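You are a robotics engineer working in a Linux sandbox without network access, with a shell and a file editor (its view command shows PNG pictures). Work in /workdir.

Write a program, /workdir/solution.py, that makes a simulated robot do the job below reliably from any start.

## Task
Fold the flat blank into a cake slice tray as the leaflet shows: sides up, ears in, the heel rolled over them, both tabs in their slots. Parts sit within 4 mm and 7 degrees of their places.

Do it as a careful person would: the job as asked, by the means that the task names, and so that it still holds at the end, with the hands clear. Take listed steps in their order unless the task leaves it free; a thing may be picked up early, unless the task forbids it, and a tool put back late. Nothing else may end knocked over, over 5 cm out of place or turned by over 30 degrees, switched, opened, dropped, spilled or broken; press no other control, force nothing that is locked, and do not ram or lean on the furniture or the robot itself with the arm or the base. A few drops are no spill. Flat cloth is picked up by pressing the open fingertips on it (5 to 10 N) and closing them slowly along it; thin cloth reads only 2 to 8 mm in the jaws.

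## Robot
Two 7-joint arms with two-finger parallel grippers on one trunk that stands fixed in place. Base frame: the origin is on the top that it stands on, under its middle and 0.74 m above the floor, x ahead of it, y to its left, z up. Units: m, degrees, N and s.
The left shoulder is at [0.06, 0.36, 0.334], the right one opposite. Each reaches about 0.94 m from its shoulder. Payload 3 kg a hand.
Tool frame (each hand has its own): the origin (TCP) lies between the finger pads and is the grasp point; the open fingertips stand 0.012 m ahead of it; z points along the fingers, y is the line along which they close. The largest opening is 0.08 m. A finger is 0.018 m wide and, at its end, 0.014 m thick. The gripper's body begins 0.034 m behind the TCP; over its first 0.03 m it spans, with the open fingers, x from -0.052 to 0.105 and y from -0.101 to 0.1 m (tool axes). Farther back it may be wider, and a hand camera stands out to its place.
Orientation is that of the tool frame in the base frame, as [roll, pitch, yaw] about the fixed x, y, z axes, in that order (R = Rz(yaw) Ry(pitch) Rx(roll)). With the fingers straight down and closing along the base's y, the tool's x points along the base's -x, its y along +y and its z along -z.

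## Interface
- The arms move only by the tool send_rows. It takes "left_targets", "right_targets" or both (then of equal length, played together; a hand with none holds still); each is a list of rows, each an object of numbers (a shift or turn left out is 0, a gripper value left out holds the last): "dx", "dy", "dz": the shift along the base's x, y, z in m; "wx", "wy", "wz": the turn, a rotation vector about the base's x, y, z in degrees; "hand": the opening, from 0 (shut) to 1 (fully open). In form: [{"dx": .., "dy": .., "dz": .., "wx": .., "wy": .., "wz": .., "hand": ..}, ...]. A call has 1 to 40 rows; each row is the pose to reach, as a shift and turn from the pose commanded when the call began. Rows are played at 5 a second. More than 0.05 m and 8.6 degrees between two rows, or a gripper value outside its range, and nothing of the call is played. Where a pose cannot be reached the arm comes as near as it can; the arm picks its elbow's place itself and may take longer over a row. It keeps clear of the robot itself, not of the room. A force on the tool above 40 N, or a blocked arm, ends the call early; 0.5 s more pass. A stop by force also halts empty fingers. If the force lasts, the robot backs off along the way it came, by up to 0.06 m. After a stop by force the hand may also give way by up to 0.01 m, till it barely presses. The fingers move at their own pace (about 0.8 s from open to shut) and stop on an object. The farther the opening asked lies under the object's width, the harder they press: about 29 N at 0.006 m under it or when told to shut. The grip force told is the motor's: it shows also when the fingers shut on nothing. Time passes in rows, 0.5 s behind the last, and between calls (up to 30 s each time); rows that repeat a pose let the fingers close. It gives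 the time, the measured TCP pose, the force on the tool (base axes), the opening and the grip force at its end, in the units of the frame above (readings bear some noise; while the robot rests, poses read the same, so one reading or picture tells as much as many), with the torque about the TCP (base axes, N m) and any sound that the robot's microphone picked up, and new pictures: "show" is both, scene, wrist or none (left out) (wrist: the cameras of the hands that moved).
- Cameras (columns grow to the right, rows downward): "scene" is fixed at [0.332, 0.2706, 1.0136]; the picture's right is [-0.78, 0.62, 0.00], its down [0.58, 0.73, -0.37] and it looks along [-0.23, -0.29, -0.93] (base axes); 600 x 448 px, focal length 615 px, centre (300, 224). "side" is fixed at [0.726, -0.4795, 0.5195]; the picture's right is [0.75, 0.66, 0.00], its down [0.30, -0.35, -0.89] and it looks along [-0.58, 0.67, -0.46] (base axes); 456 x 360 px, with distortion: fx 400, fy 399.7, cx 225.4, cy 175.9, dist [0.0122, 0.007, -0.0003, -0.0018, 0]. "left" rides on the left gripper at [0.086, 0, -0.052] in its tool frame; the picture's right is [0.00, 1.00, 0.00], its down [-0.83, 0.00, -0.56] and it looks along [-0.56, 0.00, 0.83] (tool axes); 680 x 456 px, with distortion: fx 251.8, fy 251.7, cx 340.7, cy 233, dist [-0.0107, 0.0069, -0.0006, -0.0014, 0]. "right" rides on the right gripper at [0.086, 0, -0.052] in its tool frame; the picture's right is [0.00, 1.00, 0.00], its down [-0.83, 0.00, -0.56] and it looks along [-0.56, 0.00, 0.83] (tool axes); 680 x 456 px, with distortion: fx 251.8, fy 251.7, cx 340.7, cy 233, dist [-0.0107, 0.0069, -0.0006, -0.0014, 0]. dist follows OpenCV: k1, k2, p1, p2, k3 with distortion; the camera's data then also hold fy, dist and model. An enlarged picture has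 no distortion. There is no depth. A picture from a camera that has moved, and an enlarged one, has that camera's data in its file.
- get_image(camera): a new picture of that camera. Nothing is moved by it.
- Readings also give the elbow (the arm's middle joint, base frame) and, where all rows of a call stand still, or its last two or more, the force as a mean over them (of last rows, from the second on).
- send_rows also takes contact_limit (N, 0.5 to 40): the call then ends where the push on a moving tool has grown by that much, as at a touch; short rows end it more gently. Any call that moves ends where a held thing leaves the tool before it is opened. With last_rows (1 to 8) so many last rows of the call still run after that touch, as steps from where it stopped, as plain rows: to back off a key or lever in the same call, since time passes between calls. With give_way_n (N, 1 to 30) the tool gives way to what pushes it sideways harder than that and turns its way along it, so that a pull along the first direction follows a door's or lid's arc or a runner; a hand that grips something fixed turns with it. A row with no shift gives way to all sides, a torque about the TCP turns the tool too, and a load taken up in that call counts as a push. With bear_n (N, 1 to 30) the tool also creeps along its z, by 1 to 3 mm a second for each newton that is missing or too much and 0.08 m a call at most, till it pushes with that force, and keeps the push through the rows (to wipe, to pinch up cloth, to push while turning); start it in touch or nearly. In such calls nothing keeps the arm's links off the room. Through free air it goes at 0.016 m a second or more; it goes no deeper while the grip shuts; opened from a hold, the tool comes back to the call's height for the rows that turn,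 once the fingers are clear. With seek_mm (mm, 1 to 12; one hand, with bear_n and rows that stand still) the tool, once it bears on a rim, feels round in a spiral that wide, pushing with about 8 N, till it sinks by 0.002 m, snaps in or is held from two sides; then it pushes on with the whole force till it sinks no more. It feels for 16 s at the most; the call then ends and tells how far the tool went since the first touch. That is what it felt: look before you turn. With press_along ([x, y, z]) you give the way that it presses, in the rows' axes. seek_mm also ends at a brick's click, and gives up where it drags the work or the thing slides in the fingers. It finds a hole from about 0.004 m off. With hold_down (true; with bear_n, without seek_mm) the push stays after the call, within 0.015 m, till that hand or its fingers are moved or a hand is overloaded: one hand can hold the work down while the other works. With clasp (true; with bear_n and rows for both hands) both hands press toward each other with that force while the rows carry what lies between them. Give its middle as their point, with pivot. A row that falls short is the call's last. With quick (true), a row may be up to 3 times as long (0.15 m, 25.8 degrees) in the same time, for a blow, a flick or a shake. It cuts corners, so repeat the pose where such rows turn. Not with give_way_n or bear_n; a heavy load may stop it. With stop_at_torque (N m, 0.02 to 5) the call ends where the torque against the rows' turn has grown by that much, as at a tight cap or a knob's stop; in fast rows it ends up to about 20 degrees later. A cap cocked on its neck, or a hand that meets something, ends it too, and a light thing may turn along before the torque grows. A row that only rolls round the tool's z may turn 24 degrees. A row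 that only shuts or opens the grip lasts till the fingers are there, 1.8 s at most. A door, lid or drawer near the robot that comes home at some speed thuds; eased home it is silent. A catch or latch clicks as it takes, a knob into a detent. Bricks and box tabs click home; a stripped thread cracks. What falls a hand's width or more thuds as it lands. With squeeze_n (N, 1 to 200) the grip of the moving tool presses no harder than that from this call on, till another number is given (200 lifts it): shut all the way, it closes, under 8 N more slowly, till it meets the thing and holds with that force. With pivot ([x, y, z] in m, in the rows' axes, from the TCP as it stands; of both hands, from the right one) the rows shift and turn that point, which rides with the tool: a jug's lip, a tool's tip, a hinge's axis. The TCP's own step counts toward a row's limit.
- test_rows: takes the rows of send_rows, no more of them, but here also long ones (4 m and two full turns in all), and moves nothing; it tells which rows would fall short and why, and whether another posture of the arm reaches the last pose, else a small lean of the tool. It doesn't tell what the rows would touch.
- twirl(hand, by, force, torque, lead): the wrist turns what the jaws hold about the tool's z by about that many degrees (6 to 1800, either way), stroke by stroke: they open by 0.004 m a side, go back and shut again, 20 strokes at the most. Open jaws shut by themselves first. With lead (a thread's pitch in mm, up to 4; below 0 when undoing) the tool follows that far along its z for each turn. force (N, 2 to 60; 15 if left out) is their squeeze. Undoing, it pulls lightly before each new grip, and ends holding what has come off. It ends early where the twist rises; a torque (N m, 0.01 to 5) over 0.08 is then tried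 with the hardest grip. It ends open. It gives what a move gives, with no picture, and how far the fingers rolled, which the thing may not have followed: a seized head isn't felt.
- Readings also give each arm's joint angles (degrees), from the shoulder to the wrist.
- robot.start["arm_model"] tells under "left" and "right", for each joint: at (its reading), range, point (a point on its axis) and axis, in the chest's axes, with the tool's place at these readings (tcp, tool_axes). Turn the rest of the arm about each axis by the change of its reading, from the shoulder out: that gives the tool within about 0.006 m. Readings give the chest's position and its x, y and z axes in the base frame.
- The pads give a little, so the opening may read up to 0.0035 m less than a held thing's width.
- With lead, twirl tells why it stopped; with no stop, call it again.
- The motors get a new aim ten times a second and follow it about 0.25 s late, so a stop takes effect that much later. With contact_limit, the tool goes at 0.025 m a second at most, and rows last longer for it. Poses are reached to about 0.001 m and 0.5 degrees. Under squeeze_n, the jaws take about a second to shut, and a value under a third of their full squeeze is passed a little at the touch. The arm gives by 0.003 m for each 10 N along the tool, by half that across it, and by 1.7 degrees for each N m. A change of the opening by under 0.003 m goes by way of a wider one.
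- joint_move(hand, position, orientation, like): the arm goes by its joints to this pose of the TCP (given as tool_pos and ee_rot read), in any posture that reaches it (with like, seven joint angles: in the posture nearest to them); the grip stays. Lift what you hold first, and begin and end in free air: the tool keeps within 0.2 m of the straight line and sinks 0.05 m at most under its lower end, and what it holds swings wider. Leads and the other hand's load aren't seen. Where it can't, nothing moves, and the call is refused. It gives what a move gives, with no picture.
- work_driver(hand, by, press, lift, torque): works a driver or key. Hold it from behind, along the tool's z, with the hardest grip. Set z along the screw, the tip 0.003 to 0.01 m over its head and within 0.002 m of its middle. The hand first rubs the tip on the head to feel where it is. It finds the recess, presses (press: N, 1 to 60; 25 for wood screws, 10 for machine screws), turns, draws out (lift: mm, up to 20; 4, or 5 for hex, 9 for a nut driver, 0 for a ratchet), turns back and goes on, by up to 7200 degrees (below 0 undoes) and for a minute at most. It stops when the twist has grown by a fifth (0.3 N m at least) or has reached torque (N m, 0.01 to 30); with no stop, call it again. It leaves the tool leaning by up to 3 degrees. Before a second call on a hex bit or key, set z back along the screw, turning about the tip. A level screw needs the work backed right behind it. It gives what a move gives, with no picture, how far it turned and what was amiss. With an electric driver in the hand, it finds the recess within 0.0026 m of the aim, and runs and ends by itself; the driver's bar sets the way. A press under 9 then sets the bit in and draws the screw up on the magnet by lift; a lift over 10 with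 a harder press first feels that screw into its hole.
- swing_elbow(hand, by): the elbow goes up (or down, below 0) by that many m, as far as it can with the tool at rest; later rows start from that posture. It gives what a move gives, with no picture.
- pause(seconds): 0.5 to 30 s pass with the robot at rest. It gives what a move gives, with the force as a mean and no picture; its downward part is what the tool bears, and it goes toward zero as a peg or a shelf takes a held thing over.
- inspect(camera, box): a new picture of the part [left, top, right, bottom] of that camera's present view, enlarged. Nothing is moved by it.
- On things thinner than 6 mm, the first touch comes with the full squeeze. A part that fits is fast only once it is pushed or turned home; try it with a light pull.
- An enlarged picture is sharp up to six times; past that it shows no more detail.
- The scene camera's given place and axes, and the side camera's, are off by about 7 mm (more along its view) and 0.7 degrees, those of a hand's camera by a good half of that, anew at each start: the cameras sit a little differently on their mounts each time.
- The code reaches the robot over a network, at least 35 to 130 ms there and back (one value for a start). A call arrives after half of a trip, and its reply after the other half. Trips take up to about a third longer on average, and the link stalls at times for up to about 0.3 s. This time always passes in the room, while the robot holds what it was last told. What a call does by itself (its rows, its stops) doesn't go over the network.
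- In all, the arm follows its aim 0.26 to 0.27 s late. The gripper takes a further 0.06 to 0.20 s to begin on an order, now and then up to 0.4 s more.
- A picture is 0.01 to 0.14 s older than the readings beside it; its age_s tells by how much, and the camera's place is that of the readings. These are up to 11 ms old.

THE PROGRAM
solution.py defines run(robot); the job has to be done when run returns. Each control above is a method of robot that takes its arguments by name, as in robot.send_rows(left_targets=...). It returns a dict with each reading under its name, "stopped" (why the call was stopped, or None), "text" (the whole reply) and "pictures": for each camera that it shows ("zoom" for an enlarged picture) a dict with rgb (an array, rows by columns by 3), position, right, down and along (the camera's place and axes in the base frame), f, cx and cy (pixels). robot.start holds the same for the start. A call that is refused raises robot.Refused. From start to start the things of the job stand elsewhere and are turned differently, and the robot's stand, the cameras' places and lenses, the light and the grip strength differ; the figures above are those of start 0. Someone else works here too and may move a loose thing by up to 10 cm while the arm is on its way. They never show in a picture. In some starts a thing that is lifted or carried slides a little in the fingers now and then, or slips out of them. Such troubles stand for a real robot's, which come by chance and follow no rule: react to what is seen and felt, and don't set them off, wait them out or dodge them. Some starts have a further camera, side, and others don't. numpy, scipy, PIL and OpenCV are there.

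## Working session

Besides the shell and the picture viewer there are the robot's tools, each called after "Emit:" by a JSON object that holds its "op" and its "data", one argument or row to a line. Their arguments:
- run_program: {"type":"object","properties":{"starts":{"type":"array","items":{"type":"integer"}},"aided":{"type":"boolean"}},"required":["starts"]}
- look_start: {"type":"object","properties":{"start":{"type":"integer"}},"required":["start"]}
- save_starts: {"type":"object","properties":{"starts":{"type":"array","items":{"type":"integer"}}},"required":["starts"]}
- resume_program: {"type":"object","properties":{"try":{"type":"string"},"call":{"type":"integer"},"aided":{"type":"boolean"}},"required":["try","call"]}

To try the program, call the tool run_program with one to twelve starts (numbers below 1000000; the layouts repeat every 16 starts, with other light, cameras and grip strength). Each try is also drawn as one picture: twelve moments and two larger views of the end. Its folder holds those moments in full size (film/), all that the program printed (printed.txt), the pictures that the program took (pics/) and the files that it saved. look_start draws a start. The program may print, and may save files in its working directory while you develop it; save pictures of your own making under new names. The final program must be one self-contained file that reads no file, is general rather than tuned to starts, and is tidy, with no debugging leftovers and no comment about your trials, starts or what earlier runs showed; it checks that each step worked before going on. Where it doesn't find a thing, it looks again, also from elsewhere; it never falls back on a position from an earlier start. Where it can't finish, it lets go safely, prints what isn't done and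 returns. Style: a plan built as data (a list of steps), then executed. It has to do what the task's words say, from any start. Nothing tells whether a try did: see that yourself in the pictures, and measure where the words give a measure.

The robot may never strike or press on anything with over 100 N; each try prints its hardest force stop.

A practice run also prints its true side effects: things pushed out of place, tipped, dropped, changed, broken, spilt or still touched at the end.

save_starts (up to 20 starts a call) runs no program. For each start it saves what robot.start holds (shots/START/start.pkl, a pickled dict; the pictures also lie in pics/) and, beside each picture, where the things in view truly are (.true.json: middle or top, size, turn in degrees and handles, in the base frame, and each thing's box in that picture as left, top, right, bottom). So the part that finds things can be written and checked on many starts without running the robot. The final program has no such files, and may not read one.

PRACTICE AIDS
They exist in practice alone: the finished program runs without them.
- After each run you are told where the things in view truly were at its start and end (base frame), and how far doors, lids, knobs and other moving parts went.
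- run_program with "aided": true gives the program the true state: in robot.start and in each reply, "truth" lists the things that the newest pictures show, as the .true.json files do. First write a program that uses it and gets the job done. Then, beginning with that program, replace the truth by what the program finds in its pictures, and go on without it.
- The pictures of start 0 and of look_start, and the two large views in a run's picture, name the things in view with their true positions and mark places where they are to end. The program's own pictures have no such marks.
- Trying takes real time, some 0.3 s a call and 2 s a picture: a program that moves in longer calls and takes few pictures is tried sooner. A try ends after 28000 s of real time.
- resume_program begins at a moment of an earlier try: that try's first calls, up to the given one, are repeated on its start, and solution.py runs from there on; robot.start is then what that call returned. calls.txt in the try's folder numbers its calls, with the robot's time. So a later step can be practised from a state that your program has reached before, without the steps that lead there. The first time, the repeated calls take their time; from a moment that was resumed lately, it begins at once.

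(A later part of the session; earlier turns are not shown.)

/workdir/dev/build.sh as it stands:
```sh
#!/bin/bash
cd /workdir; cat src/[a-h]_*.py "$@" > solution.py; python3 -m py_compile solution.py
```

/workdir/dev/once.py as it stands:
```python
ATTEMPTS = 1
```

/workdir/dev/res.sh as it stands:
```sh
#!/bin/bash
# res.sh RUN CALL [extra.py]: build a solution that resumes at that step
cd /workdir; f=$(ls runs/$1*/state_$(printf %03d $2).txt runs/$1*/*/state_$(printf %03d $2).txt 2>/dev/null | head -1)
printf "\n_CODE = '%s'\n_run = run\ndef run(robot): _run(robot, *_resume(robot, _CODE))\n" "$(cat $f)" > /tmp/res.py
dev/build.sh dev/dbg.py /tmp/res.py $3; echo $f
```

```bash
cd /workdir && cat src/h_job.py
```

```text
# ---------------------------------------------------------------- the job

PLACE = [.01, .01, 4]                               # how far the card's place may be off before a look
SIDES, EARS, FLAP_FOLDS = slice(0, 2), slice(2, 4), slice(4, 7)
KNOWN = 1e-3                                        # the doubt of a fold that has not been touched


class Job:
    def __init__(self, robot):
        self.rig = Rig(robot)
        self.room = Room(self.rig.arms)
        self.card = Card([.2, 0, 0])
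        self.loose = np.full(7, KNOWN)              # how far each fold may be off before a look
        self.gripping = None                        # the hand that pinches the sides at the tip
        self.setup = None

    # ------------------------------------------------------------ moving the arms

    def postures(self):
        return {hand: self.rig.joints(hand) for hand in HANDS}

    def park(self, hand):
        self.let_go(hand)
        self.rig.travel(self.room, self.card, hand, self.rig.arms[hand].parked)

    def take_up(self, hand, track):
        """Takes the arm to the first posture of a track; the other arm makes room for the whole track if it has to."""
        other = OTHER[hand]
        self.let_go(hand)
        if apart(self.rig.arms[hand].spheres(track), self.rig.arms[other].spheres(self.rig.joints(other))).min() < .02:
            self.park(other)
        try:
            self.rig.travel(self.room, self.card, hand, track[0])
        except NoWay:
            self.park(other)
            self.rig.travel(self.room, self.card, hand, track[0])

    def overlook(self, hand, height=.14, unlike=()):
        """Takes a hand to where its camera sees the whole card, facing otherwise than at the bearings in unlike."""
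        middle = moved(self.card.frame, Roads.MIDDLE[None])[0]
        spots = grid(np.arange(-.09, .1, .03), np.arange(-.09, .1, .03), np.arange(0, 360, 30))
        frames = flat(*(spots + middle * [1, 1, 0]).T)
        owner, track, ease = tracks(self.room, hand, frames, [fingers(.03, 0, height, 0)])
        if not len(owner):
            raise Trouble(f'the {hand} hand cannot get over the card')
        value = ease - .15 * np.hypot(*spots[owner, :2].T) - .005 * np.abs(track[:, 0] - self.rig.joints(hand)) @ [1, 1, 1, 1, 1, 1, .2]
        for bearing in unlike:
            value += 2e-4 * np.minimum(np.abs((spots[owner, 2] - bearing + 180) % 360 - 180), 90)
        self.take_up(hand, track[value.argmax()])

    # ------------------------------------------------------------ looking

    def fixed_views(self):
        return [self.rig.view(camera) for camera in self.rig.mounts if camera not in HANDS]

    def measure(self, views, place=PLACE):
        """Fits the card to the views and takes the result if they bear it out."""
        card, doubt, agrees = fit(views, self.card, np.r_[place, self.loose])
        if agrees.sum() < .12 or stray(views, card) > .05 or max(doubt[:3] / [.001, .001, .6]) > 1:
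            return False
        self.card, self.loose = card, np.minimum(self.loose, np.maximum(doubt[3:] * 4, 2))
        return True

    def seek(self, views):
        place, score = find_card(views, self.card)
        if score > .45:
            self.card.state[:3] = place
        return score > .45

    def look(self, *hands, patient=False):
        """Measures the card with these hands' cameras; if it isn't where it was, it is sought with all and from elsewhere."""
        views = [self.rig.view(hand) for hand in hands]
        if self.measure(views) or self.seek(views) and self.measure(views):
            return
        if not patient:
            raise Trouble('the card is not where it was')
        bearings = []
        for eye in hands * 2:
            self.park(OTHER[eye])
            self.seek(self.fixed_views())
            self.overlook(eye, .17, bearings)
            bearings.append(yaw_of(self.rig.pose(eye)))
            views = [self.rig.view(eye)]
            if self.measure(views) or self.seek(views) and self.measure(views):
                return
        raise Trouble('the card is not to be seen')

    def watch_leaflet(self, views):
        leaflet, score = find_leaflet(views)
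        if score > .5:
            half, depth = Room.LEAFLET[:2]
            self.room.leaflet = leaflet
            self.room.note_on_table(moved(leaflet, np.array([[depth, half, 0], [depth, -half, 0]])))
        return score > .5

    def survey(self):
        """Finds the leaflet and the blank, from the fixed cameras and, failing that, from high over the table."""
        rig = self.rig
        for hand in HANDS:
            if rig.pose(hand)[2, 3] > HIGH + .05:
                rig.lift(hand, .32)
        views = self.fixed_views()
        for lookout in [(hand, facing) for facing in (180, 0) for hand in HANDS] + [None]:
            if self.watch_leaflet(views) & self.seek(views) or lookout is None:
                break
            hand, facing = lookout
            self.park(OTHER[hand])
            owner, track, ease = tracks(self.room, hand, flat(*grid([.2, .26], [-.06, 0, .06], [facing]).T), [fingers(0, 0, .31, 0)])
            self.take_up(hand, track[(ease - .002 * np.abs(track[:, 0] - rig.joints(hand)).sum(axis=1)).argmax()])
            views = self.fixed_views() + [rig.view(hand)]
        if not self.seek(views):
            raise Trouble('the blank is not to be seen')
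        if self.room.leaflet is None:
            self.room.leaflet = flat(1, 0, 0)

    def calibrate(self):
        """Looks at the flat blank from three sides with each hand, and so finds how all the cameras really sit."""
        rig, views = self.rig, []
        for hand in HANDS:
            bearings = []
            for height in (.19, .11, .14):
                self.overlook(hand, height, bearings)
                bearings.append(yaw_of(rig.pose(hand)))
                views.append(rig.view(hand))
                if len(views) == 1 and not self.seek(views):
                    self.survey()
                    raise Trouble('the blank was not where it was expected')
        fixed = self.fixed_views()
        mounts = list(rig.mounts.values())
        for mount in mounts:
            mount[:] = 0
        self.card = fit(views + fixed, self.card, np.r_[PLACE, self.loose], mounts, (20, 12, 7, 3, 2, 2))[0]
        if max(stray([view], self.card) for view in views) > .03 or not self.measure(views):
            self.survey()
            raise Trouble('the blank did not lie still')
        self.watch_leaflet(views + fixed)
        self.room.note_on_table(moved(self.card.frame, self.card.dots()[:, :3]))

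    # ------------------------------------------------------------ moving the card

    def pinch(self, hand):
        self.rig.jaws(hand, 0, squeeze_n=11)
        self.expect(SIDES, 90, 3)
        if not .009 < self.rig.gap(hand) < .026:
            raise Trouble(f'the sides are not between the fingers (gap {self.rig.gap(hand):.3f} m)')

    def grip(self, hand):
        """Pinches the sides upright at the tip, from the hover over the entry."""
        if self.gripping != hand:
            self.rig.go(hand, *(self.card.frame @ T for T in TIP_WAY[:2]), gap=OPEN)
            self.gripping = hand
            self.rig.go(hand, self.card.frame @ TIP_GRIP, step=.008)
            self.pinch(hand)

    def let_go(self, hand):
        rig = self.rig
        if self.gripping == hand:
            rig.lift(hand, .021)
            rig.jaws(hand, OPEN, squeeze_n=200)
            self.gripping = None
            self.expect(SIDES, 60, 15)
        rig.lift(hand)

    def leg(self, route, spots):
        """The hand and spot that can take the card farthest along the route: hand, spot, track and the frames passed."""
        frames, best = np.array(dense(route, .02, 8))[:16], None
        for hand, (spot, grade) in itertools.product(HANDS, spots):
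            way = np.r_[dense([frames[0] @ raised(spot), frames[0] @ spot], .04), frames[1:] @ spot]
            q = np.r_[self.rig.arms[hand].postures(way[:1])[1], self.rig.arms[hand].solve(self.rig.joints(hand)[None], way[0], 12)[0]]
            track, ease = follow(self.room, hand, q, np.broadcast_to(way, (len(q), *way.shape)))
            for t, e, reach in zip(track, ease, (ease > 0).sum(axis=1)):
                steps = reach - (len(way) - len(frames))
                value = grade * steps / len(frames) + 15 * e[reach - 1] - .02 * np.abs(t[0] - self.rig.joints(hand)).sum()
                if steps > 1 and (not best or value > best[0]):
                    best = value, hand, spot, t[:reach], frames[:steps]
        if not best:
            raise Trouble('no hand can move the card from where it lies')
        return best[1:]

    def drag(self, route):
        """Presses the open fingers on the flat blank and slides it some way along the route."""
        rig = self.rig
        hand, spot, track, frames = self.leg(route, DRAG_SPOTS)
        if np.abs(track[0] - rig.joints(hand)).max() > .3:
            self.take_up(hand, track)
            self.look(hand)
        if distance(self.card.frame, frames[0])[0] > .01:
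            return
        rig.go(hand, *(self.card.frame @ shifted(spot, z * Z) for z in (.03, .002)), gap=OPEN)
        rig.press(hand, 9)
        grasp = np.linalg.inv(self.card.frame) @ rig.pose(hand)
        try:
            rig.go(hand, *frames[1:] @ grasp, step=.004, turn=2)
        finally:
            self.card.put(rig.pose(hand) @ np.linalg.inv(grasp))
        rig.lift(hand)
        self.look(hand)

    def carry(self, route):
        """Slides the tray some way along the route by its tip."""
        rig, hand = self.rig, self.gripping
        frames = np.array(dense(route, .02, 8))
        if hand:
            way = frames @ TIP_GRIP
            track, ease = follow(self.room, hand, rig.joints(hand)[None], way[None])
            track, frames = track[0, ease[0] > 0], frames[ease[0] > 0]
        if not hand or len(frames) < 2:
            hand, _, track, frames = self.leg(route, [(TIP_GRIP, 1)])
            entry = follow(self.room, hand, track[:1], np.array([dense([frames[0] @ raised(TIP_GRIP), frames[0] @ TIP_WAY[0]])]))[0][0]
            self.let_go(OTHER[hand])
            self.take_up(hand, np.r_[entry[-1:] if entry[-1].any() else track[:1], track])
            self.look(hand)
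            self.grip(hand)
        other = OTHER[hand]
        if apart(rig.arms[hand].spheres(track), rig.arms[other].spheres(rig.joints(other))).min() < .02:
            self.park(other)
        grasp = np.linalg.inv(self.card.frame) @ raised(rig.pose(hand), .0195)
        rig.go(hand, *frames @ grasp, step=.012, turn=3)
        self.card.put(rig.pose(hand) @ np.linalg.inv(grasp))

    def arrange(self, ways):
        """Moves the card to a place where both hands can work along these ways, and takes the arms there."""
        def here():
            return best_setup(self.room, self.card, ways, self.card.frame[None], np.zeros(1), self.postures(), self.gripping)

        rig, setup = self.rig, here()
        if not setup or setup.ease < .014:
            by_tip = self.card.folds[:2].min() > 40
            roads = Roads(self.room, self.card, [TIP_GRIP] if by_tip else [spot for spot, grade in DRAG_SPOTS if grade == 1])
            costs = np.r_[0, .002 + roads.costs(self.card.frame)[0] * (.012 if by_tip else .012)]
            goal = best_setup(self.room, self.card, ways, np.r_[self.card.frame[None], roads.frames], costs, self.postures())
            if not goal:
                raise Trouble('there is no place where both hands can work')
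            for _ in range(20):
                left = roads.way_length(self.card.frame, goal.frame)
                setup = here() if left < .06 else None
                if setup and (setup.ease > goal.ease - .003 or left < .006):
                    break
                (self.carry if by_tip else self.drag)(roads.route(self.card.frame, goal.frame))
            if not setup:
                raise Trouble('the card does not get to its place')
        self.setup = setup
        keeps = self.gripping == setup.tip and np.abs(setup.postures[setup.tip] - rig.joints(setup.tip)).max() < .1
        self.let_go(setup.heel)
        if not keeps:
            self.take_up(setup.tip, setup.postures[setup.tip][None])
        rig.travel(self.room, self.card, setup.heel, setup.postures[setup.heel])
        self.look(setup.heel)
        if distance(self.card.frame, setup.frame)[0] > .012 or distance(self.card.frame, setup.frame)[1] > 6:
            raise Trouble('the card is not where the hands expect it')

    # ------------------------------------------------------------ folding

    def expect(self, which, angles, loose):
        self.card.folds[which], self.loose[which] = angles, loose

    def take_stations(self, ways):
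        """Has both hands ready for these ways, the heel hand hovering, and the card freshly measured."""
        if not self.setup or self.setup.ways is not ways:
            self.arrange(ways)
        return self.setup.tip, self.setup.heel, self.setup.facing

    def hover(self, z=HOVER):
        """Takes the heel hand up and back to where its ways begin, and measures the card."""
        setup = self.setup
        self.rig.lift(setup.heel, z)
        self.rig.go(setup.heel, self.card.frame @ setup.ways(setup.facing)[1][0])
        self.look(setup.heel, setup.tip)

    def pick_up_edge(self, hand, crease, facing, width, radius):
        """Lifts a flat panel by the friction of a finger's back on its edge, far enough to stay up a little."""
        rig, inward = self.rig, crease[:3, 0]
        start = crease @ knuckle(facing, -width - .005, .0005)
        rig.go(hand, raised(start, .075), gap=0)
        rig.skim(hand, start)
        rig.touch(hand, inward, 4.5, .011)
        for first, last, lean in ((0, 26, 0), (26, 54, 33)):
            t, here = np.radians(np.linspace(first, last, 23)), rig.pose(hand)
            arc = radius * (np.outer(np.cos(t[0]) - np.cos(t), inward) + np.outer(np.sin(t) - np.sin(t[0]), Z))
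            way = inward * np.cos(np.radians(lean)) - Z * np.sin(np.radians(lean))
            rig.play(hand, [shifted(here, d) for d in arc[1:]], bear_n=4.5, press_along=way.tolist())
        rig.nudge(hand, -inward * .012 + Z * .004, step=.004)
        rig.go(hand, crease @ knuckle(facing, -width - .008, .05), step=.008)

    def fold_side(self, k):
        """Creases a side past upright, so that it stays up."""
        rig, i = self.rig, (1 - k) // 2
        tip, heel, facing = self.take_stations(sides_ways)
        hold = self.card.frame @ hold_pose(k, facing)
        rig.go(heel, raised(hold), raised(hold, .004), gap=OPEN)
        rig.press(heel, 24)
        rig.go(tip, self.card.frame @ side_crease(k) @ knuckle(90 * k, -WALL - .005, HOVER), gap=0)
        self.look(tip, heel)
        if distance(self.card.frame @ hold_pose(k, facing), hold)[0] > .005:
            raise Trouble('the blank has moved')
        if self.card.folds[i] < 14:
            self.expect(i, 18, 15)
            self.pick_up_edge(tip, self.card.frame @ side_crease(k), 90 * k, WALL, WALL)
            self.look(tip, heel)
            if self.card.folds[i] < 14:
                raise Trouble('the side did not come up')
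        crease, t = self.card.frame @ side_crease(k), np.radians(np.linspace(self.card.folds[i], 70, 8))
        edge = WALL * np.c_[-np.cos(t), np.sin(t)]
        way = np.r_[edge - np.c_[np.full(8, .001), np.linspace(min(.013, edge[0, 1] - .003), .008, 8)], [[0, .047], [.012, .045], [.02, .042]]]
        rig.go(tip, crease @ knuckle(90 * k, way[0, 0] - .005, way[0, 1]), step=.01)
        self.expect(i, 40, 25)
        rig.go(tip, *(crease @ knuckle(90 * k, u, z) for u, z in way), step=.003)
        rig.go(tip, *(crease @ knuckle(90 * k, u, z) for u, z in ((0, .047), (-.045, .05), (-.05, HOVER))), step=.01)
        self.expect(i, 57, 15)
        self.hover()
        if self.card.folds[i] < 45:
            raise Trouble('the side does not stay up')

    def fold_ear(self, k):
        """With the sides held upright, turns an ear in till it nearly lies on its side, so that it stays across the heel."""
        rig, i = self.rig, 2 + (1 - k) // 2
        tip, heel, facing = self.take_stations(ears_ways)
        self.grip(tip)
        rig.press(tip, 17)
        self.look(heel, tip)
        sweep = [self.card.frame @ T for T in ear_sweep(k, facing, np.arange(-15, 172, 6))]
        rig.go(heel, raised(sweep[0], .08), sweep[0], gap=OPEN)
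        self.expect(i, 50, 40)
        rig.go(heel, *sweep[1:], *sweep[-3:14:-2])
        self.expect(i, 90, 10)
        self.hover()
        if self.card.folds[i] < 80:
            raise Trouble('the ear does not stay in')

    def raise_heel(self):
        """Swings the flap up over the ears; the sides lean out meanwhile, or the ears would bar the heel wall."""
        rig = self.rig
        tip, heel, facing = self.take_stations(heel_ways)
        self.grip(tip)
        rig.jaws(tip, .044)
        self.expect(SIDES, 65, 6)
        rig.press(tip, 15)
        self.look(heel, tip)
        if self.card.folds[FLAP_FOLDS].sum() < 13:
            self.expect(FLAP_FOLDS, (0, 12, 6), (2, 10, 4))
            self.pick_up_edge(heel, self.card.frame @ pose(TAB * Y), facing, FLAP, .065)
            self.look(heel, tip)
            if self.card.folds[FLAP_FOLDS].sum() < 13:
                raise Trouble('the flap did not come up')
        rig.go(heel, *(self.card.frame @ knuckle(facing, -.13, z, v=TAB) for z in (.05, .007)), gap=0, step=.015)
        self.expect(FLAP_FOLDS, (25, 35, 8), (25, 20, 8))
        rig.trace(heel, self.card.frame, facing, RAISE_HEEL)
        self.expect(FLAP_FOLDS, (65, 76, 19), (8, 8, 5))
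        rig.nudge(tip, .013 * Z)
        self.pinch(tip)
        rig.press(tip, 12)
        self.expect(EARS, 106, 3)
        self.look(heel, tip)
        if self.card.folds[4] < 50:
            raise Trouble('the heel wall has not come up')

    def roll_heel(self):
        """Folds the inner wall down over the ears and pinches it against the heel wall, which sets the tabs."""
        rig, heel, facing = self.rig, self.setup.heel, self.setup.facing
        rig.go(heel, self.card.frame @ knuckle(facing, *ROLL_HEEL[0]), step=.003)
        rig.trace(heel, self.card.frame, facing, ROLL_HEEL)
        self.expect(FLAP_FOLDS, (90, 105, 56), (2, 5, 8))
        for u, gap in ((.0045, .013), (.003, .009), (.0025, .005), (.0025, 0)):
            rig.play(heel, [self.card.frame @ fingers(u, 0, .031, facing)] * 4, gap)
            rig.view(heel)
        rig.jaws(heel, .03)
        self.expect(FLAP_FOLDS, 90, 4)
        rig.view(heel)

    def finish(self):
        self.hover(HIGH)
        self.let_go(self.setup.tip)
        self.expect(SIDES, 84, 6)
        self.look(*HANDS)
        if np.abs(self.card.folds - FOLDED)[[0, 1, 4]].max() > 10:
            raise Trouble('the tray springs open')
        for hand in HANDS:
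            self.rig.lift(hand, HIGH)

    def recover(self):
        """After trouble: both hands off the card, and the card measured anew."""
        self.setup = None
        self.withdraw()
        if self.room.leaflet is not None:
            self.watch_leaflet(self.fixed_views())
            self.look(*HANDS, patient=True)

    def withdraw(self):
        for hand in sorted(HANDS, key=lambda hand: hand == self.gripping):
            try:
                self.let_go(hand)
            except Trouble as trouble:
                print('letting go:', trouble)


# What is done, by which method with which arguments, and how many steps to go back after trouble.
PLAN = [('find the blank and the leaflet', Job.survey, (), 0),
        ('measure the blank and the cameras', Job.calibrate, (), 0),
        ('fold the left side up', Job.fold_side, (1,), 0),
        ('fold the right side up', Job.fold_side, (-1,), 0),
        ('turn the left ear in', Job.fold_ear, (1,), 0),
        ('turn the right ear in', Job.fold_ear, (-1,), 0),
        ('raise the heel wall', Job.raise_heel, (), 0),
        ('roll the heel over the ears and set the tabs', Job.roll_heel, (), 1),
        ('let go and see that the tray holds', Job.finish, (), 2)]
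ATTEMPTS = 5


def run(robot, job=None, at=0):
    job, troubles, shaken = job or Job(robot), [0] * len(PLAN), False
    while at < len(PLAN):
        name, step, arguments, back = PLAN[at]
        try:
            if shaken:
                job.recover()
            step(job, *arguments)
            at, shaken = at + 1, False
        except Trouble as trouble:
            print(f'{name}: {trouble}')
            troubles[at] += 1
            if troubles[at] == ATTEMPTS:
                break
            at, shaken = at - back, True
    else:
        print('the tray is folded')
        return
    job.withdraw()
    print('not done:', '; '.join(entry[0] for entry in PLAN[at:]))
```

```bash
cd /workdir && dev/res.sh 043 99 dev/once.py
```

```text
runs/043_start7/state_099.txt
```

Emit:
{"op": "resume_program", "data": {
  "try": "043_start7",
  "call": 99,
  "aided": true
}}

```text
start 7: the program ran to its end; ended at 340 s after 89 calls; force stops 0; side effects: none; picture: runs/050_start7/film.png
truly, at the start (base frame, m): cake slice blank middle [0.293, -0.001, 0.001], turned -148.0 degrees; leaflet middle [0.514, -0.135, 0.133], turned -88.0 degrees; cake slice blank left side middle [0.347, 0.021, 0.001], turned to -0.0 degrees (shut 90.0, open 0.0); cake slice blank right side middle [0.249, -0.041, 0.001], turned to -0.0 degrees (shut 90.0, open 0.0)
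truly, at the end (base frame, m): cake slice blank middle [0.338, 0.089, 0.001], turned 133.0 degrees; cake slice blank inner wall middle [0.411, 0.157, 0.065], turned to 41.6 degrees (shut 90.0, open 0.0); cake slice blank wall top middle [0.43, 0.174, 0.05], turned to 60.1 degrees (shut 90.0, open 0.0); cake slice blank left side middle [0.363, 0.054, 0.027], turned to 60.4 degrees (shut 90.0, open 0.0); cake slice blank right side middle [0.304, 0.118, 0.026], turned to 57.7 degrees (shut 90.0, open 0.0); cake slice blank heel wall middle [0.416, 0.162, 0.024], turned to 50.4 degrees (shut 90.0, open 0.0); cake slice blank left ear middle [0.437, 0.111, 0.037], turned to 88.4 degrees (shut 107.0, open 0.0); cake slice blank right ear middle [0.366, 0.187, 0.038], turned to 88.3 degrees (shut 107.0, open 0.0); leaflet middle [0.514, -0.135, 0.133], turned -88.0 degrees
truly, parts that move: cake slice blank left side turns from 90 (shut) to 0 (open) degrees: -0 at the start, -0 to 91.7 on the way, 60.4 at the end; cake slice blank right side turns from 90 (shut) to 0 (open) degrees: -0 at the start, -0 to 90.6 on the way, 57.7 at the end; cake slice blank right ear turns from 107 (shut) to 0 (open) degrees: 0.4 at the start, 0.4 to 107.1 on the way, 88.3 at the end; cake slice blank heel wall turns from 90 (shut) to 0 (open) degrees: -0 at the start, -0.1 to 90 on the way, 50.4 at the end; cake slice blank wall top turns from 90 (shut) to 0 (open) degrees: 0.2 at the start, 0.2 to 105.6 on the way, 60.1 at the end; cake slice blank left ear turns from 107 (shut) to 0 (open) degrees: 0.3 at the start, 0.3 to 107.4 on the way, 88.4 at the end; cake slice blank inner wall turns from 90 (shut) to 0 (open) degrees: 0 at the start, 0 to 71.9 on the way, 41.6 at the end

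  [158] send l n40 p -49.3 -1.3 76.4 F -1.3 1.0 0.7 g 14.0
  [159] send l n22 p -9.2 0.7 65.3 F -1.2 0.5 0.8 g 59.7
  [160] send r n1 p 173.4 2.3 14.7 F 1.2 0.3 -0.4 g 43.9
  [161] send r n5 p 173.0 2.0 15.9 F -0.6 0.2 0.6 g 13.3
  [162] send r n1 p 172.1 2.1 15.6 F 4.2 -1.0 8.7 g 13.2
  [163] send r n1 p 171.8 2.2 15.6 F 2.5 -1.7 7.6 g 13.4
  [164] send r n1 p 171.5 2.2 15.4 F 5.0 0.8 13.7 g 13.4
[166] fit 0.4000 0.1450 -137.7 moved [ 2.624 -1.637] 1.3 folds [ 91 90 106 106 71 76 19] agree 0.29 stray 0.02 doubt 0.4 0.7 0.2 | err 1.1 0.2 0.3 true [ 91 90 106 106 73 73 16]
== [166] roll the heel over the ears and set the tabs t 214
  [167] send l n2 p -9.8 -0.8 66.4 F 0.1 -1.5 0.7 g 59.7
  [168] send l n22 p 5.9 0.8 32.2 F 0.5 -0.5 0.9 g 19.3 STOP stopped in row 22 (left hand): the held thing left the tool; the commanded pose is now the measured one
  [169] send l n2 p 5.9 0.5 31.2 F 0.1 0.4 1.4 g 19.4
  [170] send l n4 p 4.7 0.2 30.3 F 1.8 -0.2 0.9 g 15.4
   true [ 91.1  90.5 107.2 107.   89.9 104.8  57.5]
  [172] send l n4 p 3.2 0.1 30.8 F 2.0 0.6 1.2 g 14.0
   true [ 91.1  90.5 107.  106.9  89.2  98.3  66.7]
  [174] send l n4 p 2.9 0.1 31.2 F 3.0 -0.1 3.5 g 13.5
   true [ 91.1  90.5 107.  107.   89.4  94.4  71.6]
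  [176] send l n4 p 2.5 0.1 31.3 F 4.2 0.3 3.4 g 13.6
   true [ 91.1  90.5 107.  107.   89.5  94.2  71.9]
  [178] send l n5 p 3.4 0.3 31.5 F 0.7 -0.4 1.5 g 30.6
   true [ 91.1  90.5 106.9 106.9  88.4  85.7  66.6]
== [179] let go and see that the tray holds t 250
  [180] send l n5 p 1.8 -0.6 139.7 F 0.5 -0.3 0.2 g 30.6
  [181] send l n4 p -79.2 1.4 140.5 F -0.4 0.2 0.0 g 30.6
   true [ 91.2  90.5 105.7 105.2  50.7  60.2  41.7]
   true [ 91.2  90.5 105.7 105.2  50.7  60.2  41.7]
[183] fit 0.4009 0.1462 -137.7 moved [-1.492 -0.298] -0.0 folds [ 90 90 106 106 90 90 90] agree 0.26 stray 0.01 doubt 0.5 1.0 0.2 | err 0.3 0.6 0.3 true [ 91 90 106 105 51 60 42]
  [184] send r n1 p 169.6 -0.1 20.6 F 0.8 0.9 -0.1 g 12.9
  [185] send r n5 p 169.6 -0.2 20.4 F -0.3 -0.0 -0.1 g 79.6
  [186] send r n3 p 171.2 0.8 89.9 F 0.2 0.1 -0.3 g 79.6
   true [60.4 57.7 88.4 88.3 50.4 60.1 41.6]
   true [60.4 57.7 88.4 88.3 50.4 60.1 41.6]
[188] fit 0.4010 0.1479 -136.5 moved [-1.239 -1.177] 1.2 folds [ 62 80 106 106 90 90 90] agree 0.24 stray 0.07 doubt 1.0 0.8 0.5 | err 1.2 0.6 0.5 true [60 58 88 88 50 60 42]
[188] find_card [  0.428   0.163 224.   ] score 0.21
let go and see that the tray holds: the card is not where it was
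not done: let go and see that the tray holds
```

```bash
cd /workdir && cat runs/050_start7/printed.txt | cut -c1-220; ls runs/050_start7/pics | tail -30
```

```text
== [99] turn the left ear in t 3
[99] setup ears_ways of 1: ease 0 val -3 [0.423 0.218] -140 tip right -90 [[58, 15, 7, 139, -4, 26, 28], [96, 32, -73, 148, 58, 37, -76]] t 3
[99] setup ears_ways of 30133: ease 14 val 10 [0.403 0.179] -140 tip right -90 [[94, 11, -26, 147, 12, 23, 17], [-9, 7, 27, 154, -9, 21, -24]] t 18
[99] setup ears_ways of 1: ease 0 val -3 [0.423 0.218] -140 tip right -90 [[58, 15, 7, 139, -4, 26, 28], [96, 32, -73, 148, 58, 37, -76]] t 18
[99] leg right u 0.165 f 0 steps 4 to [0.403 0.179] -140 q [81, 20, -16, 132, 11, 29, 15]
  [100] join l n0 p -138.2 -93.0 223.7 F -0.2 -0.4 -0.4 g 79.8 q [-31, -14, 36, 147, -17, 53, -4] dq 1
  [101] join l n0 p -74.2 -123.5 457.8 F 0.4 -0.2 -0.1 g 79.8 q [0, -40, 0, 135, 0, 85, 0] dq 0
  [102] join r n0 p 205.1 0.2 90.3 F 0.2 1.0 -0.5 g 0.0 q [82, 15, -16, 139, 10, 26, 18] dq 1
[103] fit 0.4215 0.2172 -140.0 moved [ 1.207 -0.34 ] -0.0 folds [58 56 0 0 0 0 0] agree 0.54 stray 0.00 doubt 0.6 0.7 0.2 | err 1.9 -0.2 0.0 true [59 58 0 0 0 0 0]
  [104] send r n4 p 205.5 -0.3 19.4 F -0.7 0.2 -0.2 g 79.9
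  [105] send r n6 p 164.8 -0.4 18.9 F -0.3 0.4 -0.1 g 79.9
  [106] send r n5 p 164.8 -0.4 19.3 F 0.6 -0.1 0.9 g 16.0
  [107] send r n7 p 203.3 16.4 19.2 F -1.0 -1.1 0.0 g 16.0
[107] setup ears_ways of 1: ease 14 val 13 [0.403 0.18 ] -140 tip right -90 [[78, 26, -11, 138, 17, 17, 11], [-9, 7, 27, 154, -9, 21, -24]] t 46
  [108] join l n0 p -147.5 -45.5 268.0 F 0.4 -0.3 0.9 g 79.8 q [-4, -16, 13, 144, -5, 53, -12] dq 1
  [109] join l n0 p -59.7 -0.2 89.9 F -0.7 -1.0 -0.3 g 79.8 q [-8, 6, 26, 154, -8, 21, -24] dq 1
[110] fit 0.4052 0.1780 -141.3 moved [-0.815 2.811] -1.3 folds [90 89 0 0 0 0 0] agree 0.49 stray 0.00 doubt 0.2 0.3 0.1 | err -0.1 -0.2 -0.3 true [92 90 0 0 0 0 0] tilt 1
  [111] send r n1 p 165.0 0.6 18.9 F 1.7 -1.0 5.9 g 16.0
  [112] send r n1 p 164.2 0.2 18.8 F 3.5 1.3 10.1 g 16.0
  [113] send r n1 p 164.5 0.2 17.6 F 2.2 -0.6 13.5 g 16.1
  [114] send r n1 p 164.3 0.4 16.6 F 3.3 -0.6 12.6 g 16.0
  [115] send r n1 p 164.3 0.3 15.0 F 3.8 -1.0 11.3 g 15.6
  [116] send r n1 p 164.2 0.5 14.1 F 1.7 -1.7 13.8 g 15.2
  [117] send r n1 p 163.9 0.6 14.1 F 3.2 -0.6 14.4 g 15.2
  [118] send r n1 p 163.6 0.5 14.1 F 1.8 1.3 16.9 g 15.2
[120] fit 0.4074 0.1792 -141.2 moved [-2.51 0.443] 0.1 folds [91 90 0 0 0 0 0] agree 0.54 stray 0.01 doubt 0.2 0.3 0.1 | err 0.2 0.6 -0.2 true [91 90 0 0 0 0 0]
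  [121] send l n6 p -66.9 82.4 42.5 F 0.1 1.2 -0.3 g 79.8
  [122] send l n39 p -71.7 37.5 41.5 F 0.4 0.5 0.1 g 79.8
  [123] send l n2 p -71.6 36.8 89.7 F -0.7 -0.7 0.2 g 79.8
  [124] send l n2 p -59.8 -0.6 89.7 F -0.5 -0.1 0.1 g 79.8
[126] fit 0.4071 0.1802 -140.8 moved [-0.402 -1.025] 0.5 folds [92 92 90 0 0 0 0] agree 0.44 stray 0.00 doubt 0.3 0.3 0.1 | err 1.2 0.4 -0.8 true [92 90 88 0 0 0 0]
== [126] turn the right ear in t 86
[128] fit 0.4070 0.1802 -140.8 moved [ 0.121 -0.008] -0.0 folds [92 92 90 0 0 0 0] agree 0.46 stray 0.00 doubt 0.2 0.3 0.1 | err 1.3 0.4 -0.8 true [92 90 88 0 0 0 0]
  [129] send l n6 p -66.5 -80.4 42.5 F 1.0 -0.3 -0.2 g 79.8
  [130] send l n39 p -71.5 -37.8 41.7 F 0.2 -0.1 0.6 g 79.8
  [131] send l n2 p -71.5 -39.5 89.7 F 0.1 0.2 0.3 g 79.8
  [132] send l n2 p -61.1 1.0 90.0 F 0.3 -0.5 0.2 g 79.8
[134] fit 0.4093 0.1774 -142.2 moved [-0.012 3.611] -1.4 folds [92 92 90 90 0 0 0] agree 0.43 stray 0.00 doubt 0.3 0.3 0.1 | err 1.4 0.5 -0.2 true [92 90 88 88 0 0 0]
== [134] raise the heel wall t 113
[134] setup heel_ways of 1: None t 113
[134] setup heel_ways of 30133: ease 13 val 10 [0.403 0.139] -140 tip right -90 [[75, 6, -11, 154, 3, 20, 21], [-12, 1, 34, 149, -1, 30, -27]] t 124
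[134] setup heel_ways of 1: None t 124
  [135] send r n5 p 195.3 32.9 14.3 F -0.5 -0.2 4.5 g 14.9
[135] setup heel_ways of 1: ease 13 val 13 [0.402 0.138] -140 tip right -90 [[75, 23, -10, 145, 18, 13, 8], [-11, 1, 34, 149, -1, 30, -27]] t 140
  [136] join l n0 p -79.8 -0.3 140.5 F -0.4 0.6 0.5 g 79.8 q [-9, 0, 32, 149, -1, 30, -27] dq 2
[137] fit 0.4039 0.1386 -140.4 moved [-1.788 0.158] -0.3 folds [91 92 91 90 0 0 0] agree 0.58 stray 0.00 doubt 0.3 0.4 0.1 | err -0.2 0.4 -0.4 true [92 90 88 88 0 0 0]
  [138] send r n5 p 167.6 0.7 14.4 F 0.4 -0.6 -0.7 g 43.9
  [139] send r n1 p 168.7 1.1 10.3 F 2.0 0.3 -0.3 g 43.9
  [140] send r n1 p 168.2 0.7 9.3 F 1.2 0.0 4.7 g 44.2
  [141] send r n1 p 168.0 0.7 9.1 F 2.6 0.5 12.6 g 44.2
  [142] send r n1 p 167.7 0.8 9.1 F 1.1 -0.8 12.2 g 44.2
  [143] send r n1 p 167.3 0.7 9.0 F 2.7 0.6 15.4 g 44.0
[145] fit 0.4029 0.1439 -138.7 moved [-2.593 -4.691] 1.7 folds [64 66 90 90 0 0 0] agree 0.56 stray 0.02 doubt 0.4 0.3 0.1 | err 1.2 0.1 -0.7 true [65 65 88 88 0 0 0]
  [146] send l n4 p -143.7 11.2 75.2 F -0.5 0.3 0.2 g 0.1
  [147] send l n3 p -143.6 14.3 5.8 F 0.2 0.6 0.7 g 0.1
  [148] send l n1 p -142.0 11.3 1.4 F -0.4 -0.3 0.6 g 0.1
  [149] send l n1 p -142.1 11.2 0.3 F -0.8 -0.5 0.2 g 0.1
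  [150] send l n6 bear p -140.0 11.3 0.9 F -4.0 0.3 -0.4 g 0.1
  [151] send l n22 bear p -134.2 11.7 29.9 F -3.7 -0.5 0.7 g 0.1
  [152] send l n22 bear p -111.8 11.3 53.1 F -2.9 -0.5 1.9 g 0.1
  [153] send l n4 p -122.0 11.5 56.1 F -0.6 0.1 -0.5 g 0.1
  [154] send l n4 p -146.1 12.0 50.3 F -0.6 -0.2 0.3 g 0.1
[156] fit 0.4031 0.1455 -139.0 moved [-1.183 -1.12 ] -0.3 folds [61 64 90 90 0 11 7] agree 0.29 stray 0.01 doubt 0.4 0.4 0.2 | err 0.7 -0.8 -1.0 true [65 65 88 88 0 14 6]
  [157] send l n4 p -144.2 12.9 7.8 F -0.3 -0.7 0.1 g 0.1
  [158] send l n40 p -49.3 -1.3 76.4 F -1.3 1.0 0.7 g 14.0
  [159] send l n22 p -9.2 0.7 65.3 F -1.2 0.5 0.8 g 59.7
  [160] send r n1 p 173.4 2.3 14.7 F 1.2 0.3 -0.4 g 43.9
  [161] send r n5 p 173.0 2.0 15.9 F -0.6 0.2 0.6 g 13.3
  [162] send r n1 p 172.1 2.1 15.6 F 4.2 -1.0 8.7 g 13.2
  [163] send r n1 p 171.8 2.2 15.6 F 2.5 -1.7 7.6 g 13.4
  [164] send r n1 p 171.5 2.2 15.4 F 5.0 0.8 13.7 g 13.4
[166] fit 0.4000 0.1450 -137.7 moved [ 2.624 -1.637] 1.3 folds [ 91 90 106 106 71 76 19] agree 0.29 stray 0.02 doubt 0.4 0.7 0.2 | err 1.1 0.2 0.3 true [ 91 90 106 106 73 73 16]
== [166] roll the heel over the ears and set the tabs t 214
  [167] send l n2 p -9.8 -0.8 66.4 F 0.1 -1.5 0.7 g 59.7
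  [168] send l n22 p 5.9 0.8 32.2 F 0.5 -0.5 0.9 g 19.3 STOP stopped in row 22 (left hand): the held thing left the tool; the commanded pose is now the measured one
  [169] send l n2 p 5.9 0.5 31.2 F 0.1 0.4 1.4 g 19.4
  [170] send l n4 p 4.7 0.2 30.3 F 1.8 -0.2 0.9 g 15.4
   true [ 91.1  90.5 107.2 107.   89.9 104.8  57.5]
  [172] send l n4 p 3.2 0.1 30.8 F 2.0 0.6 1.2 g 14.0
   true [ 91.1  90.5 107.  106.9  89.2  98.3  66.7]
  [174] send l n4 p 2.9 0.1 31.2 F 3.0 -0.1 3.5 g 13.5
   true [ 91.1  90.5 107.  107.   89.4  94.4  71.6]
  [176] send l n4 p 2.5 0.1 31.3 F 4.2 0.3 3.4 g 13.6
   true [ 91.1  90.5 107.  107.   89.5  94.2  71.9]
  [178] send l n5 p 3.4 0.3 31.5 F 0.7 -0.4 1.5 g 30.6
   true [ 91.1  90.5 106.9 106.9  88.4  85.7  66.6]
== [179] let go and see that the tray holds t 250
  [180] send l n5 p 1.8 -0.6 139.7 F 0.5 -0.3 0.2 g 30.6
  [181] send l n4 p -79.2 1.4 140.5 F -0.4 0.2 0.0 g 30.6
   true [ 91.2  90.5 105.7 105.2  50.7  60.2  41.7]
   true [ 91.2  90.5 105.7 105.2  50.7  60.2  41.7]
[183] fit 0.4009 0.1462 -137.7 moved [-1.492 -0.298] -0.0 folds [ 90 90 106 106 90 90 90] agree 0.26 stray 0.01 doubt 0.5 1.0 0.2 | err 0.3 0.6 0.3 true [ 91 90 106 105 51 60 42]
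  [184] send r n1 p 169.6 -0.1 20.6 F 0.8 0.9 -0.1 g 12.9
  [185] send r n5 p 169.6 -0.2 20.4 F -0.3 -0.0 -0.1 g 79.6
  [186] send r n3 p 171.2 0.8 89.9 F 0.2 0.1 -0.3 g 79.6
   true [60.4 57.7 88.4 88.3 50.4 60.1 41.6]
   true [60.4 57.7 88.4 88.3 50.4 60.1 41.6]
[188] fit 0.4010 0.1479 -136.5 moved [-1.239 -1.177] 1.2 folds [ 62 80 106 106 90 90 90] agree 0.24 stray 0.07 doubt 1.0 0.8 0.5 | err 1.2 0.6 0.5 true [60 58 88 88 50 60 42]
[188] find_card [  0.428   0.163 224.   ] score 0.21
let go and see that the tray holds: the card is not where it was
not done: let go and see that the tray holds
173_left.json
173_left.png
174_right.json
174_right.png
185_left.json
185_left.png
186_right.json
186_right.png
197_left.json
197_left.png
198_right.json
198_right.png
203_left.json
203_left.png
205_left.json
205_left.png
207_left.json
207_left.png
210_left.json
210_left.png
212_left.json
212_left.png
215_left.json
215_left.png
216_right.json
216_right.png
220_left.json
220_left.png
221_right.json
221_right.png
```

View /workdir/runs/050_start7/film.png

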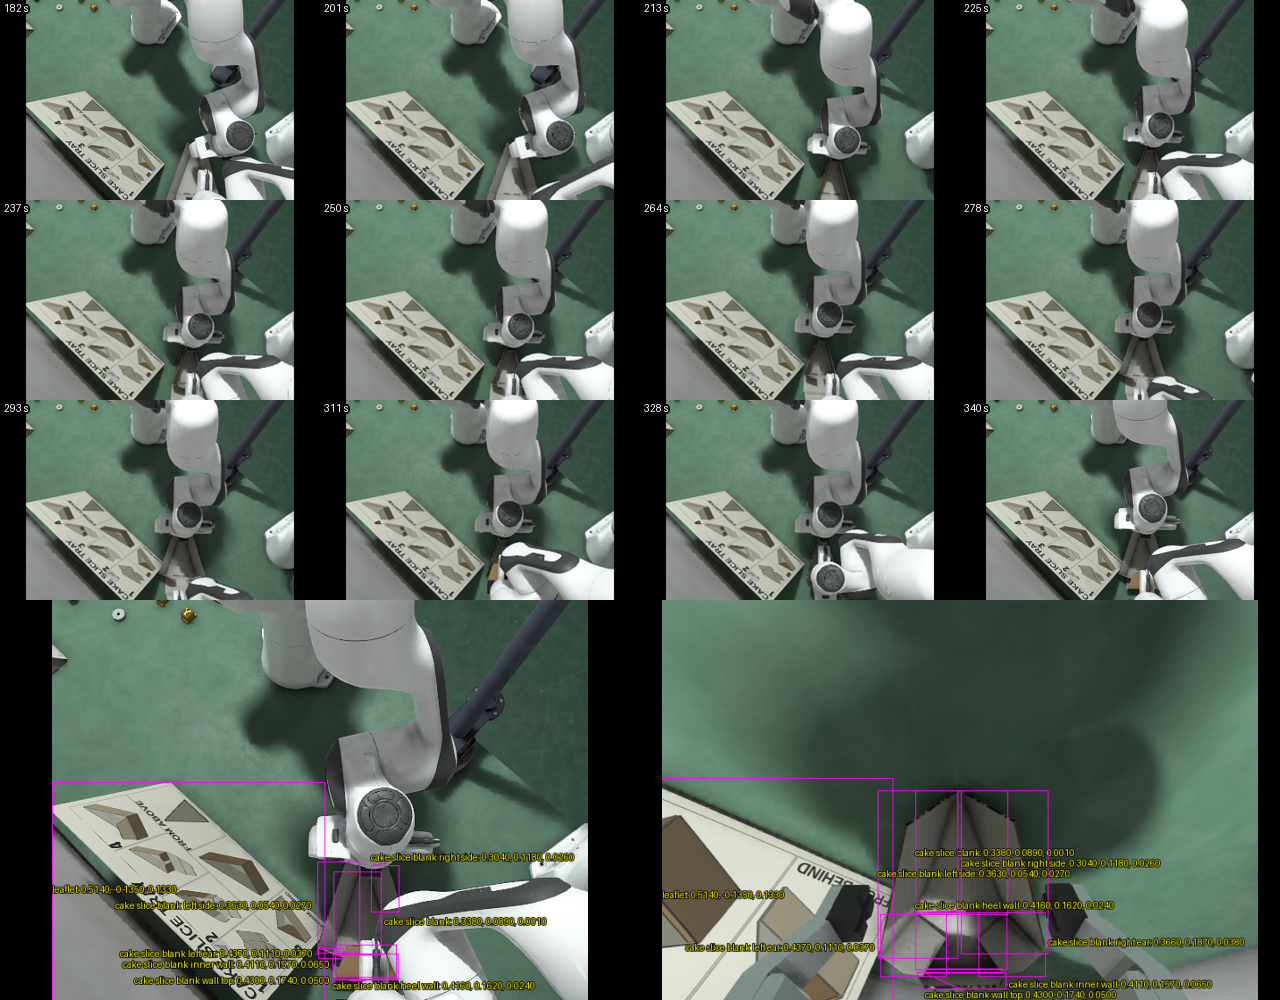

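```bash
cd /workdir && ls runs | tail -20; cat runs/038*/printed.txt | cut -c1-200 | tail -40; cat dev/e17.py | tail -40; cat dev/m.py
```

```text
031_start12
032_start12
033_start12
034_start12
035_start12
036_start12
037_start12
038_start12
039_start12
040_start7
041_start7
042_start7
043_start7
044_start7
045_start7
046_start7
047_start7
048_start7
049_start7
050_start7
[1]  HW=89.9 IW=56.1 LE=107.0 LS=90.1 RE=107.5 RS=91.7 WT=105.9 base [0.313, 0.11, 0.001] yaw -20.0 tilt 0
[2] pinch r p [ 6.1  1.2 41.3] err [1.6 1.2 5.1] 0.7 F [-0.8  5.  16. ] gap 15.3 16.5 q [ 48  21  10 145 -14  14 -90]
[3]  HW=89.5 IW=60.9 LE=106.9 LS=90.0 RE=107.0 RS=91.8 WT=102.5 base [0.313, 0.11, 0.001] yaw -20.0 tilt 0
[4] pinch r p [ 5.6  1.3 41.3] err [2.6 1.3 7.1] 1.0 F [ 0.6  6.2 18.8] gap 13.9 27.4 q [ 48  21  10 145 -14  13 -90]
[5]  HW=89.7 IW=70.7 LE=107.0 LS=90.0 RE=107.2 RS=91.7 WT=94.9 base [0.313, 0.11, 0.001] yaw -20.0 tilt 0
[6] pinch r p [ 5.1  1.5 41.2] err [3.1 1.5 7. ] 1.4 F [-2.1  6.5 21.4] gap 12.6 44.0 q [ 48  21   9 145 -14  13 -89]
[7]  HW=89.9 IW=80.2 LE=107.0 LS=90.1 RE=107.5 RS=91.7 WT=87.7 base [0.313, 0.11, 0.001] yaw -20.0 tilt 0
[8] pinch r p [ 4.2  1.3 41.4] err [2.2 1.3 7.2] 1.4 F [-3.2  5.5 20.6] gap 11.2 43.9 q [ 48  21   9 146 -14  13 -89]
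[9]  HW=89.9 IW=87.6 LE=107.0 LS=90.1 RE=107.5 RS=91.7 WT=82.5 base [0.313, 0.11, 0.001] yaw -20.0 tilt 0
[12] open HW=89.5 IW=94.3 LE=106.9 LS=90.0 RE=107.0 RS=91.8 WT=85.0 base [0.313, 0.11, 0.001] yaw -20.0 tilt 0
[14] up HW=89.5 IW=93.8 LE=106.9 LS=90.0 RE=107.0 RS=91.8 WT=85.4 base [0.313, 0.11, 0.001] yaw -20.0 tilt 0
[16] T open HW=91.3 IW=93.6 LE=107.0 LS=83.9 RE=107.0 RS=83.9 WT=85.7 base [0.312, 0.11, 0.001] yaw -19.0 tilt 0
[19] end HW=91.3 IW=93.6 LE=107.0 LS=83.9 RE=107.0 RS=83.9 WT=85.7 base [0.312, 0.11, 0.001] yaw -19.0 tilt 0
def run(robot):
    b=Bot(robot);H,T='right','left'
    B=blank(b,'right')
    for u,z,g in((.0045,.024,.013),(.003,.022,.009),(.002,.022,.005),(.002,.022,.0)):
        r=b.play({H:[B@Hp(u,0,z)]*4},{H:g});b.st('pinch',H,B);b.ang('','right')
    b.zoom_at('right',B@[.0,0,0.02,1],.12)
    b.play({H:[b.cmd[H]]*4},{H:.03});b.ang('open','right')
    while b.go(H,B@Hp(0,0,.09))['stopped']:pass
    b.ang('up','right')
    b.play({T:[b.cmd[T]]*4},{T:.06});b.ang('T open','right')
    while b.go(T,B@Tp(.17,0,.1))['stopped']:pass
    b.upd(robot.pause(seconds=5));b.ang('end','right')
    b.zoom_at('left',B@[.02,0,0.02,1],.15)
    b.zoom_at('right',B@[.02,0,0.02,1],.15)
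#!/usr/bin/env python3
"""montage: m.py run-substring cols width idx...  (pictures of a run)"""
import sys,glob,cv2,numpy as np,os
runs=sorted(glob.glob('/workdir/runs/*'),key=os.path.getmtime)
run=runs[-1] if sys.argv[1]=='last' else [r for r in runs if os.path.basename(r).startswith(sys.argv[1])][-1]
cols=int(sys.argv[2]);W=int(sys.argv[3])
fs=sorted(glob.glob(run+'/pics/*.png'));fs=[f for f in fs if not os.path.basename(f).startswith('000')]
sel=sys.argv[4:]
if sel and sel[0]=='film': fs=sorted(glob.glob(run+'/film/*.png'));sel=sel[1:]
if sel and sel[0]=='own': fs=sorted(glob.glob(run+'/*.png')+glob.glob(run+'/*/own*.png'));fs=[f for f in fs if 'film' not in f];sel=sel[1:]
if sel and not sel[0][0].isdigit() and sel[0][0] not in '-:': fs=[f for f in fs if sel[0] in os.path.basename(f)];sel=sel[1:]
if sel:
    o=[]
    for s in sel:
        o+=eval(f'fs[{s}]') if ':' in s else [fs[int(s)]]
    fs=o
print(run,[os.path.basename(f) for f in fs])
H=int(W*0.72);ims=[]
for f in fs:
    im=cv2.imread(f);k=min(W/im.shape[1],H/im.shape[0]);im=cv2.resize(im,None,fx=k,fy=k,interpolation=cv2.INTER_AREA if k<1 else cv2.INTER_CUBIC)
    o=np.zeros((H,W,3),np.uint8);o[:im.shape[0],:im.shape[1]]=im[:H,:W];cv2.putText(o,os.path.basename(f)[:-4],(3,14),0,0.5,(0,255,255),1);ims.append(o)
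while len(ims)%cols: ims.append(np.zeros((H,W,3),np.uint8))
cv2.imwrite('/workdir/view/a.png',np.vstack([np.hstack(ims[i:i+cols]) for i in range(0,len(ims),cols)]))
```

```bash
cd /workdir && tail -32 runs/050_start7/calls.txt | cut -c1-200; ls runs/050_start7; python3 dev/m.py 050 3 520 -9:-3
```

```text
157 292.9 s send_rows
158 301.6 s send_rows
159 306.6 s send_rows
160 307.4 s send_rows
161 311.0 s send_rows
162 312.0 s send_rows
163 312.8 s send_rows
164 313.6 s send_rows
165 313.7 s get_image
166 313.8 s get_image
167 315.0 s send_rows
168 320.6 s send_rows
169 321.9 s send_rows
170 323.3 s send_rows
171 323.4 s get_image
172 325.4 s send_rows
173 325.5 s get_image
174 326.9 s send_rows
175 327.0 s get_image
176 328.4 s send_rows
177 328.5 s get_image
178 331.4 s send_rows
179 331.6 s get_image
180 333.2 s send_rows
181 334.8 s send_rows
182 334.9 s get_image
183 335.0 s get_image
184 336.0 s send_rows
185 338.4 s send_rows
186 339.6 s send_rows
187 339.7 s get_image
188 339.8 s get_image
calls.txt
film
film.png
pics
printed.txt
solution.py
state_099.txt
state_126.txt
state_134.txt
state_166.txt
state_179.txt
/workdir/runs/050_start7 ['203_left.png', '205_left.png', '207_left.png', '210_left.png', '212_left.png', '215_left.png']
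```

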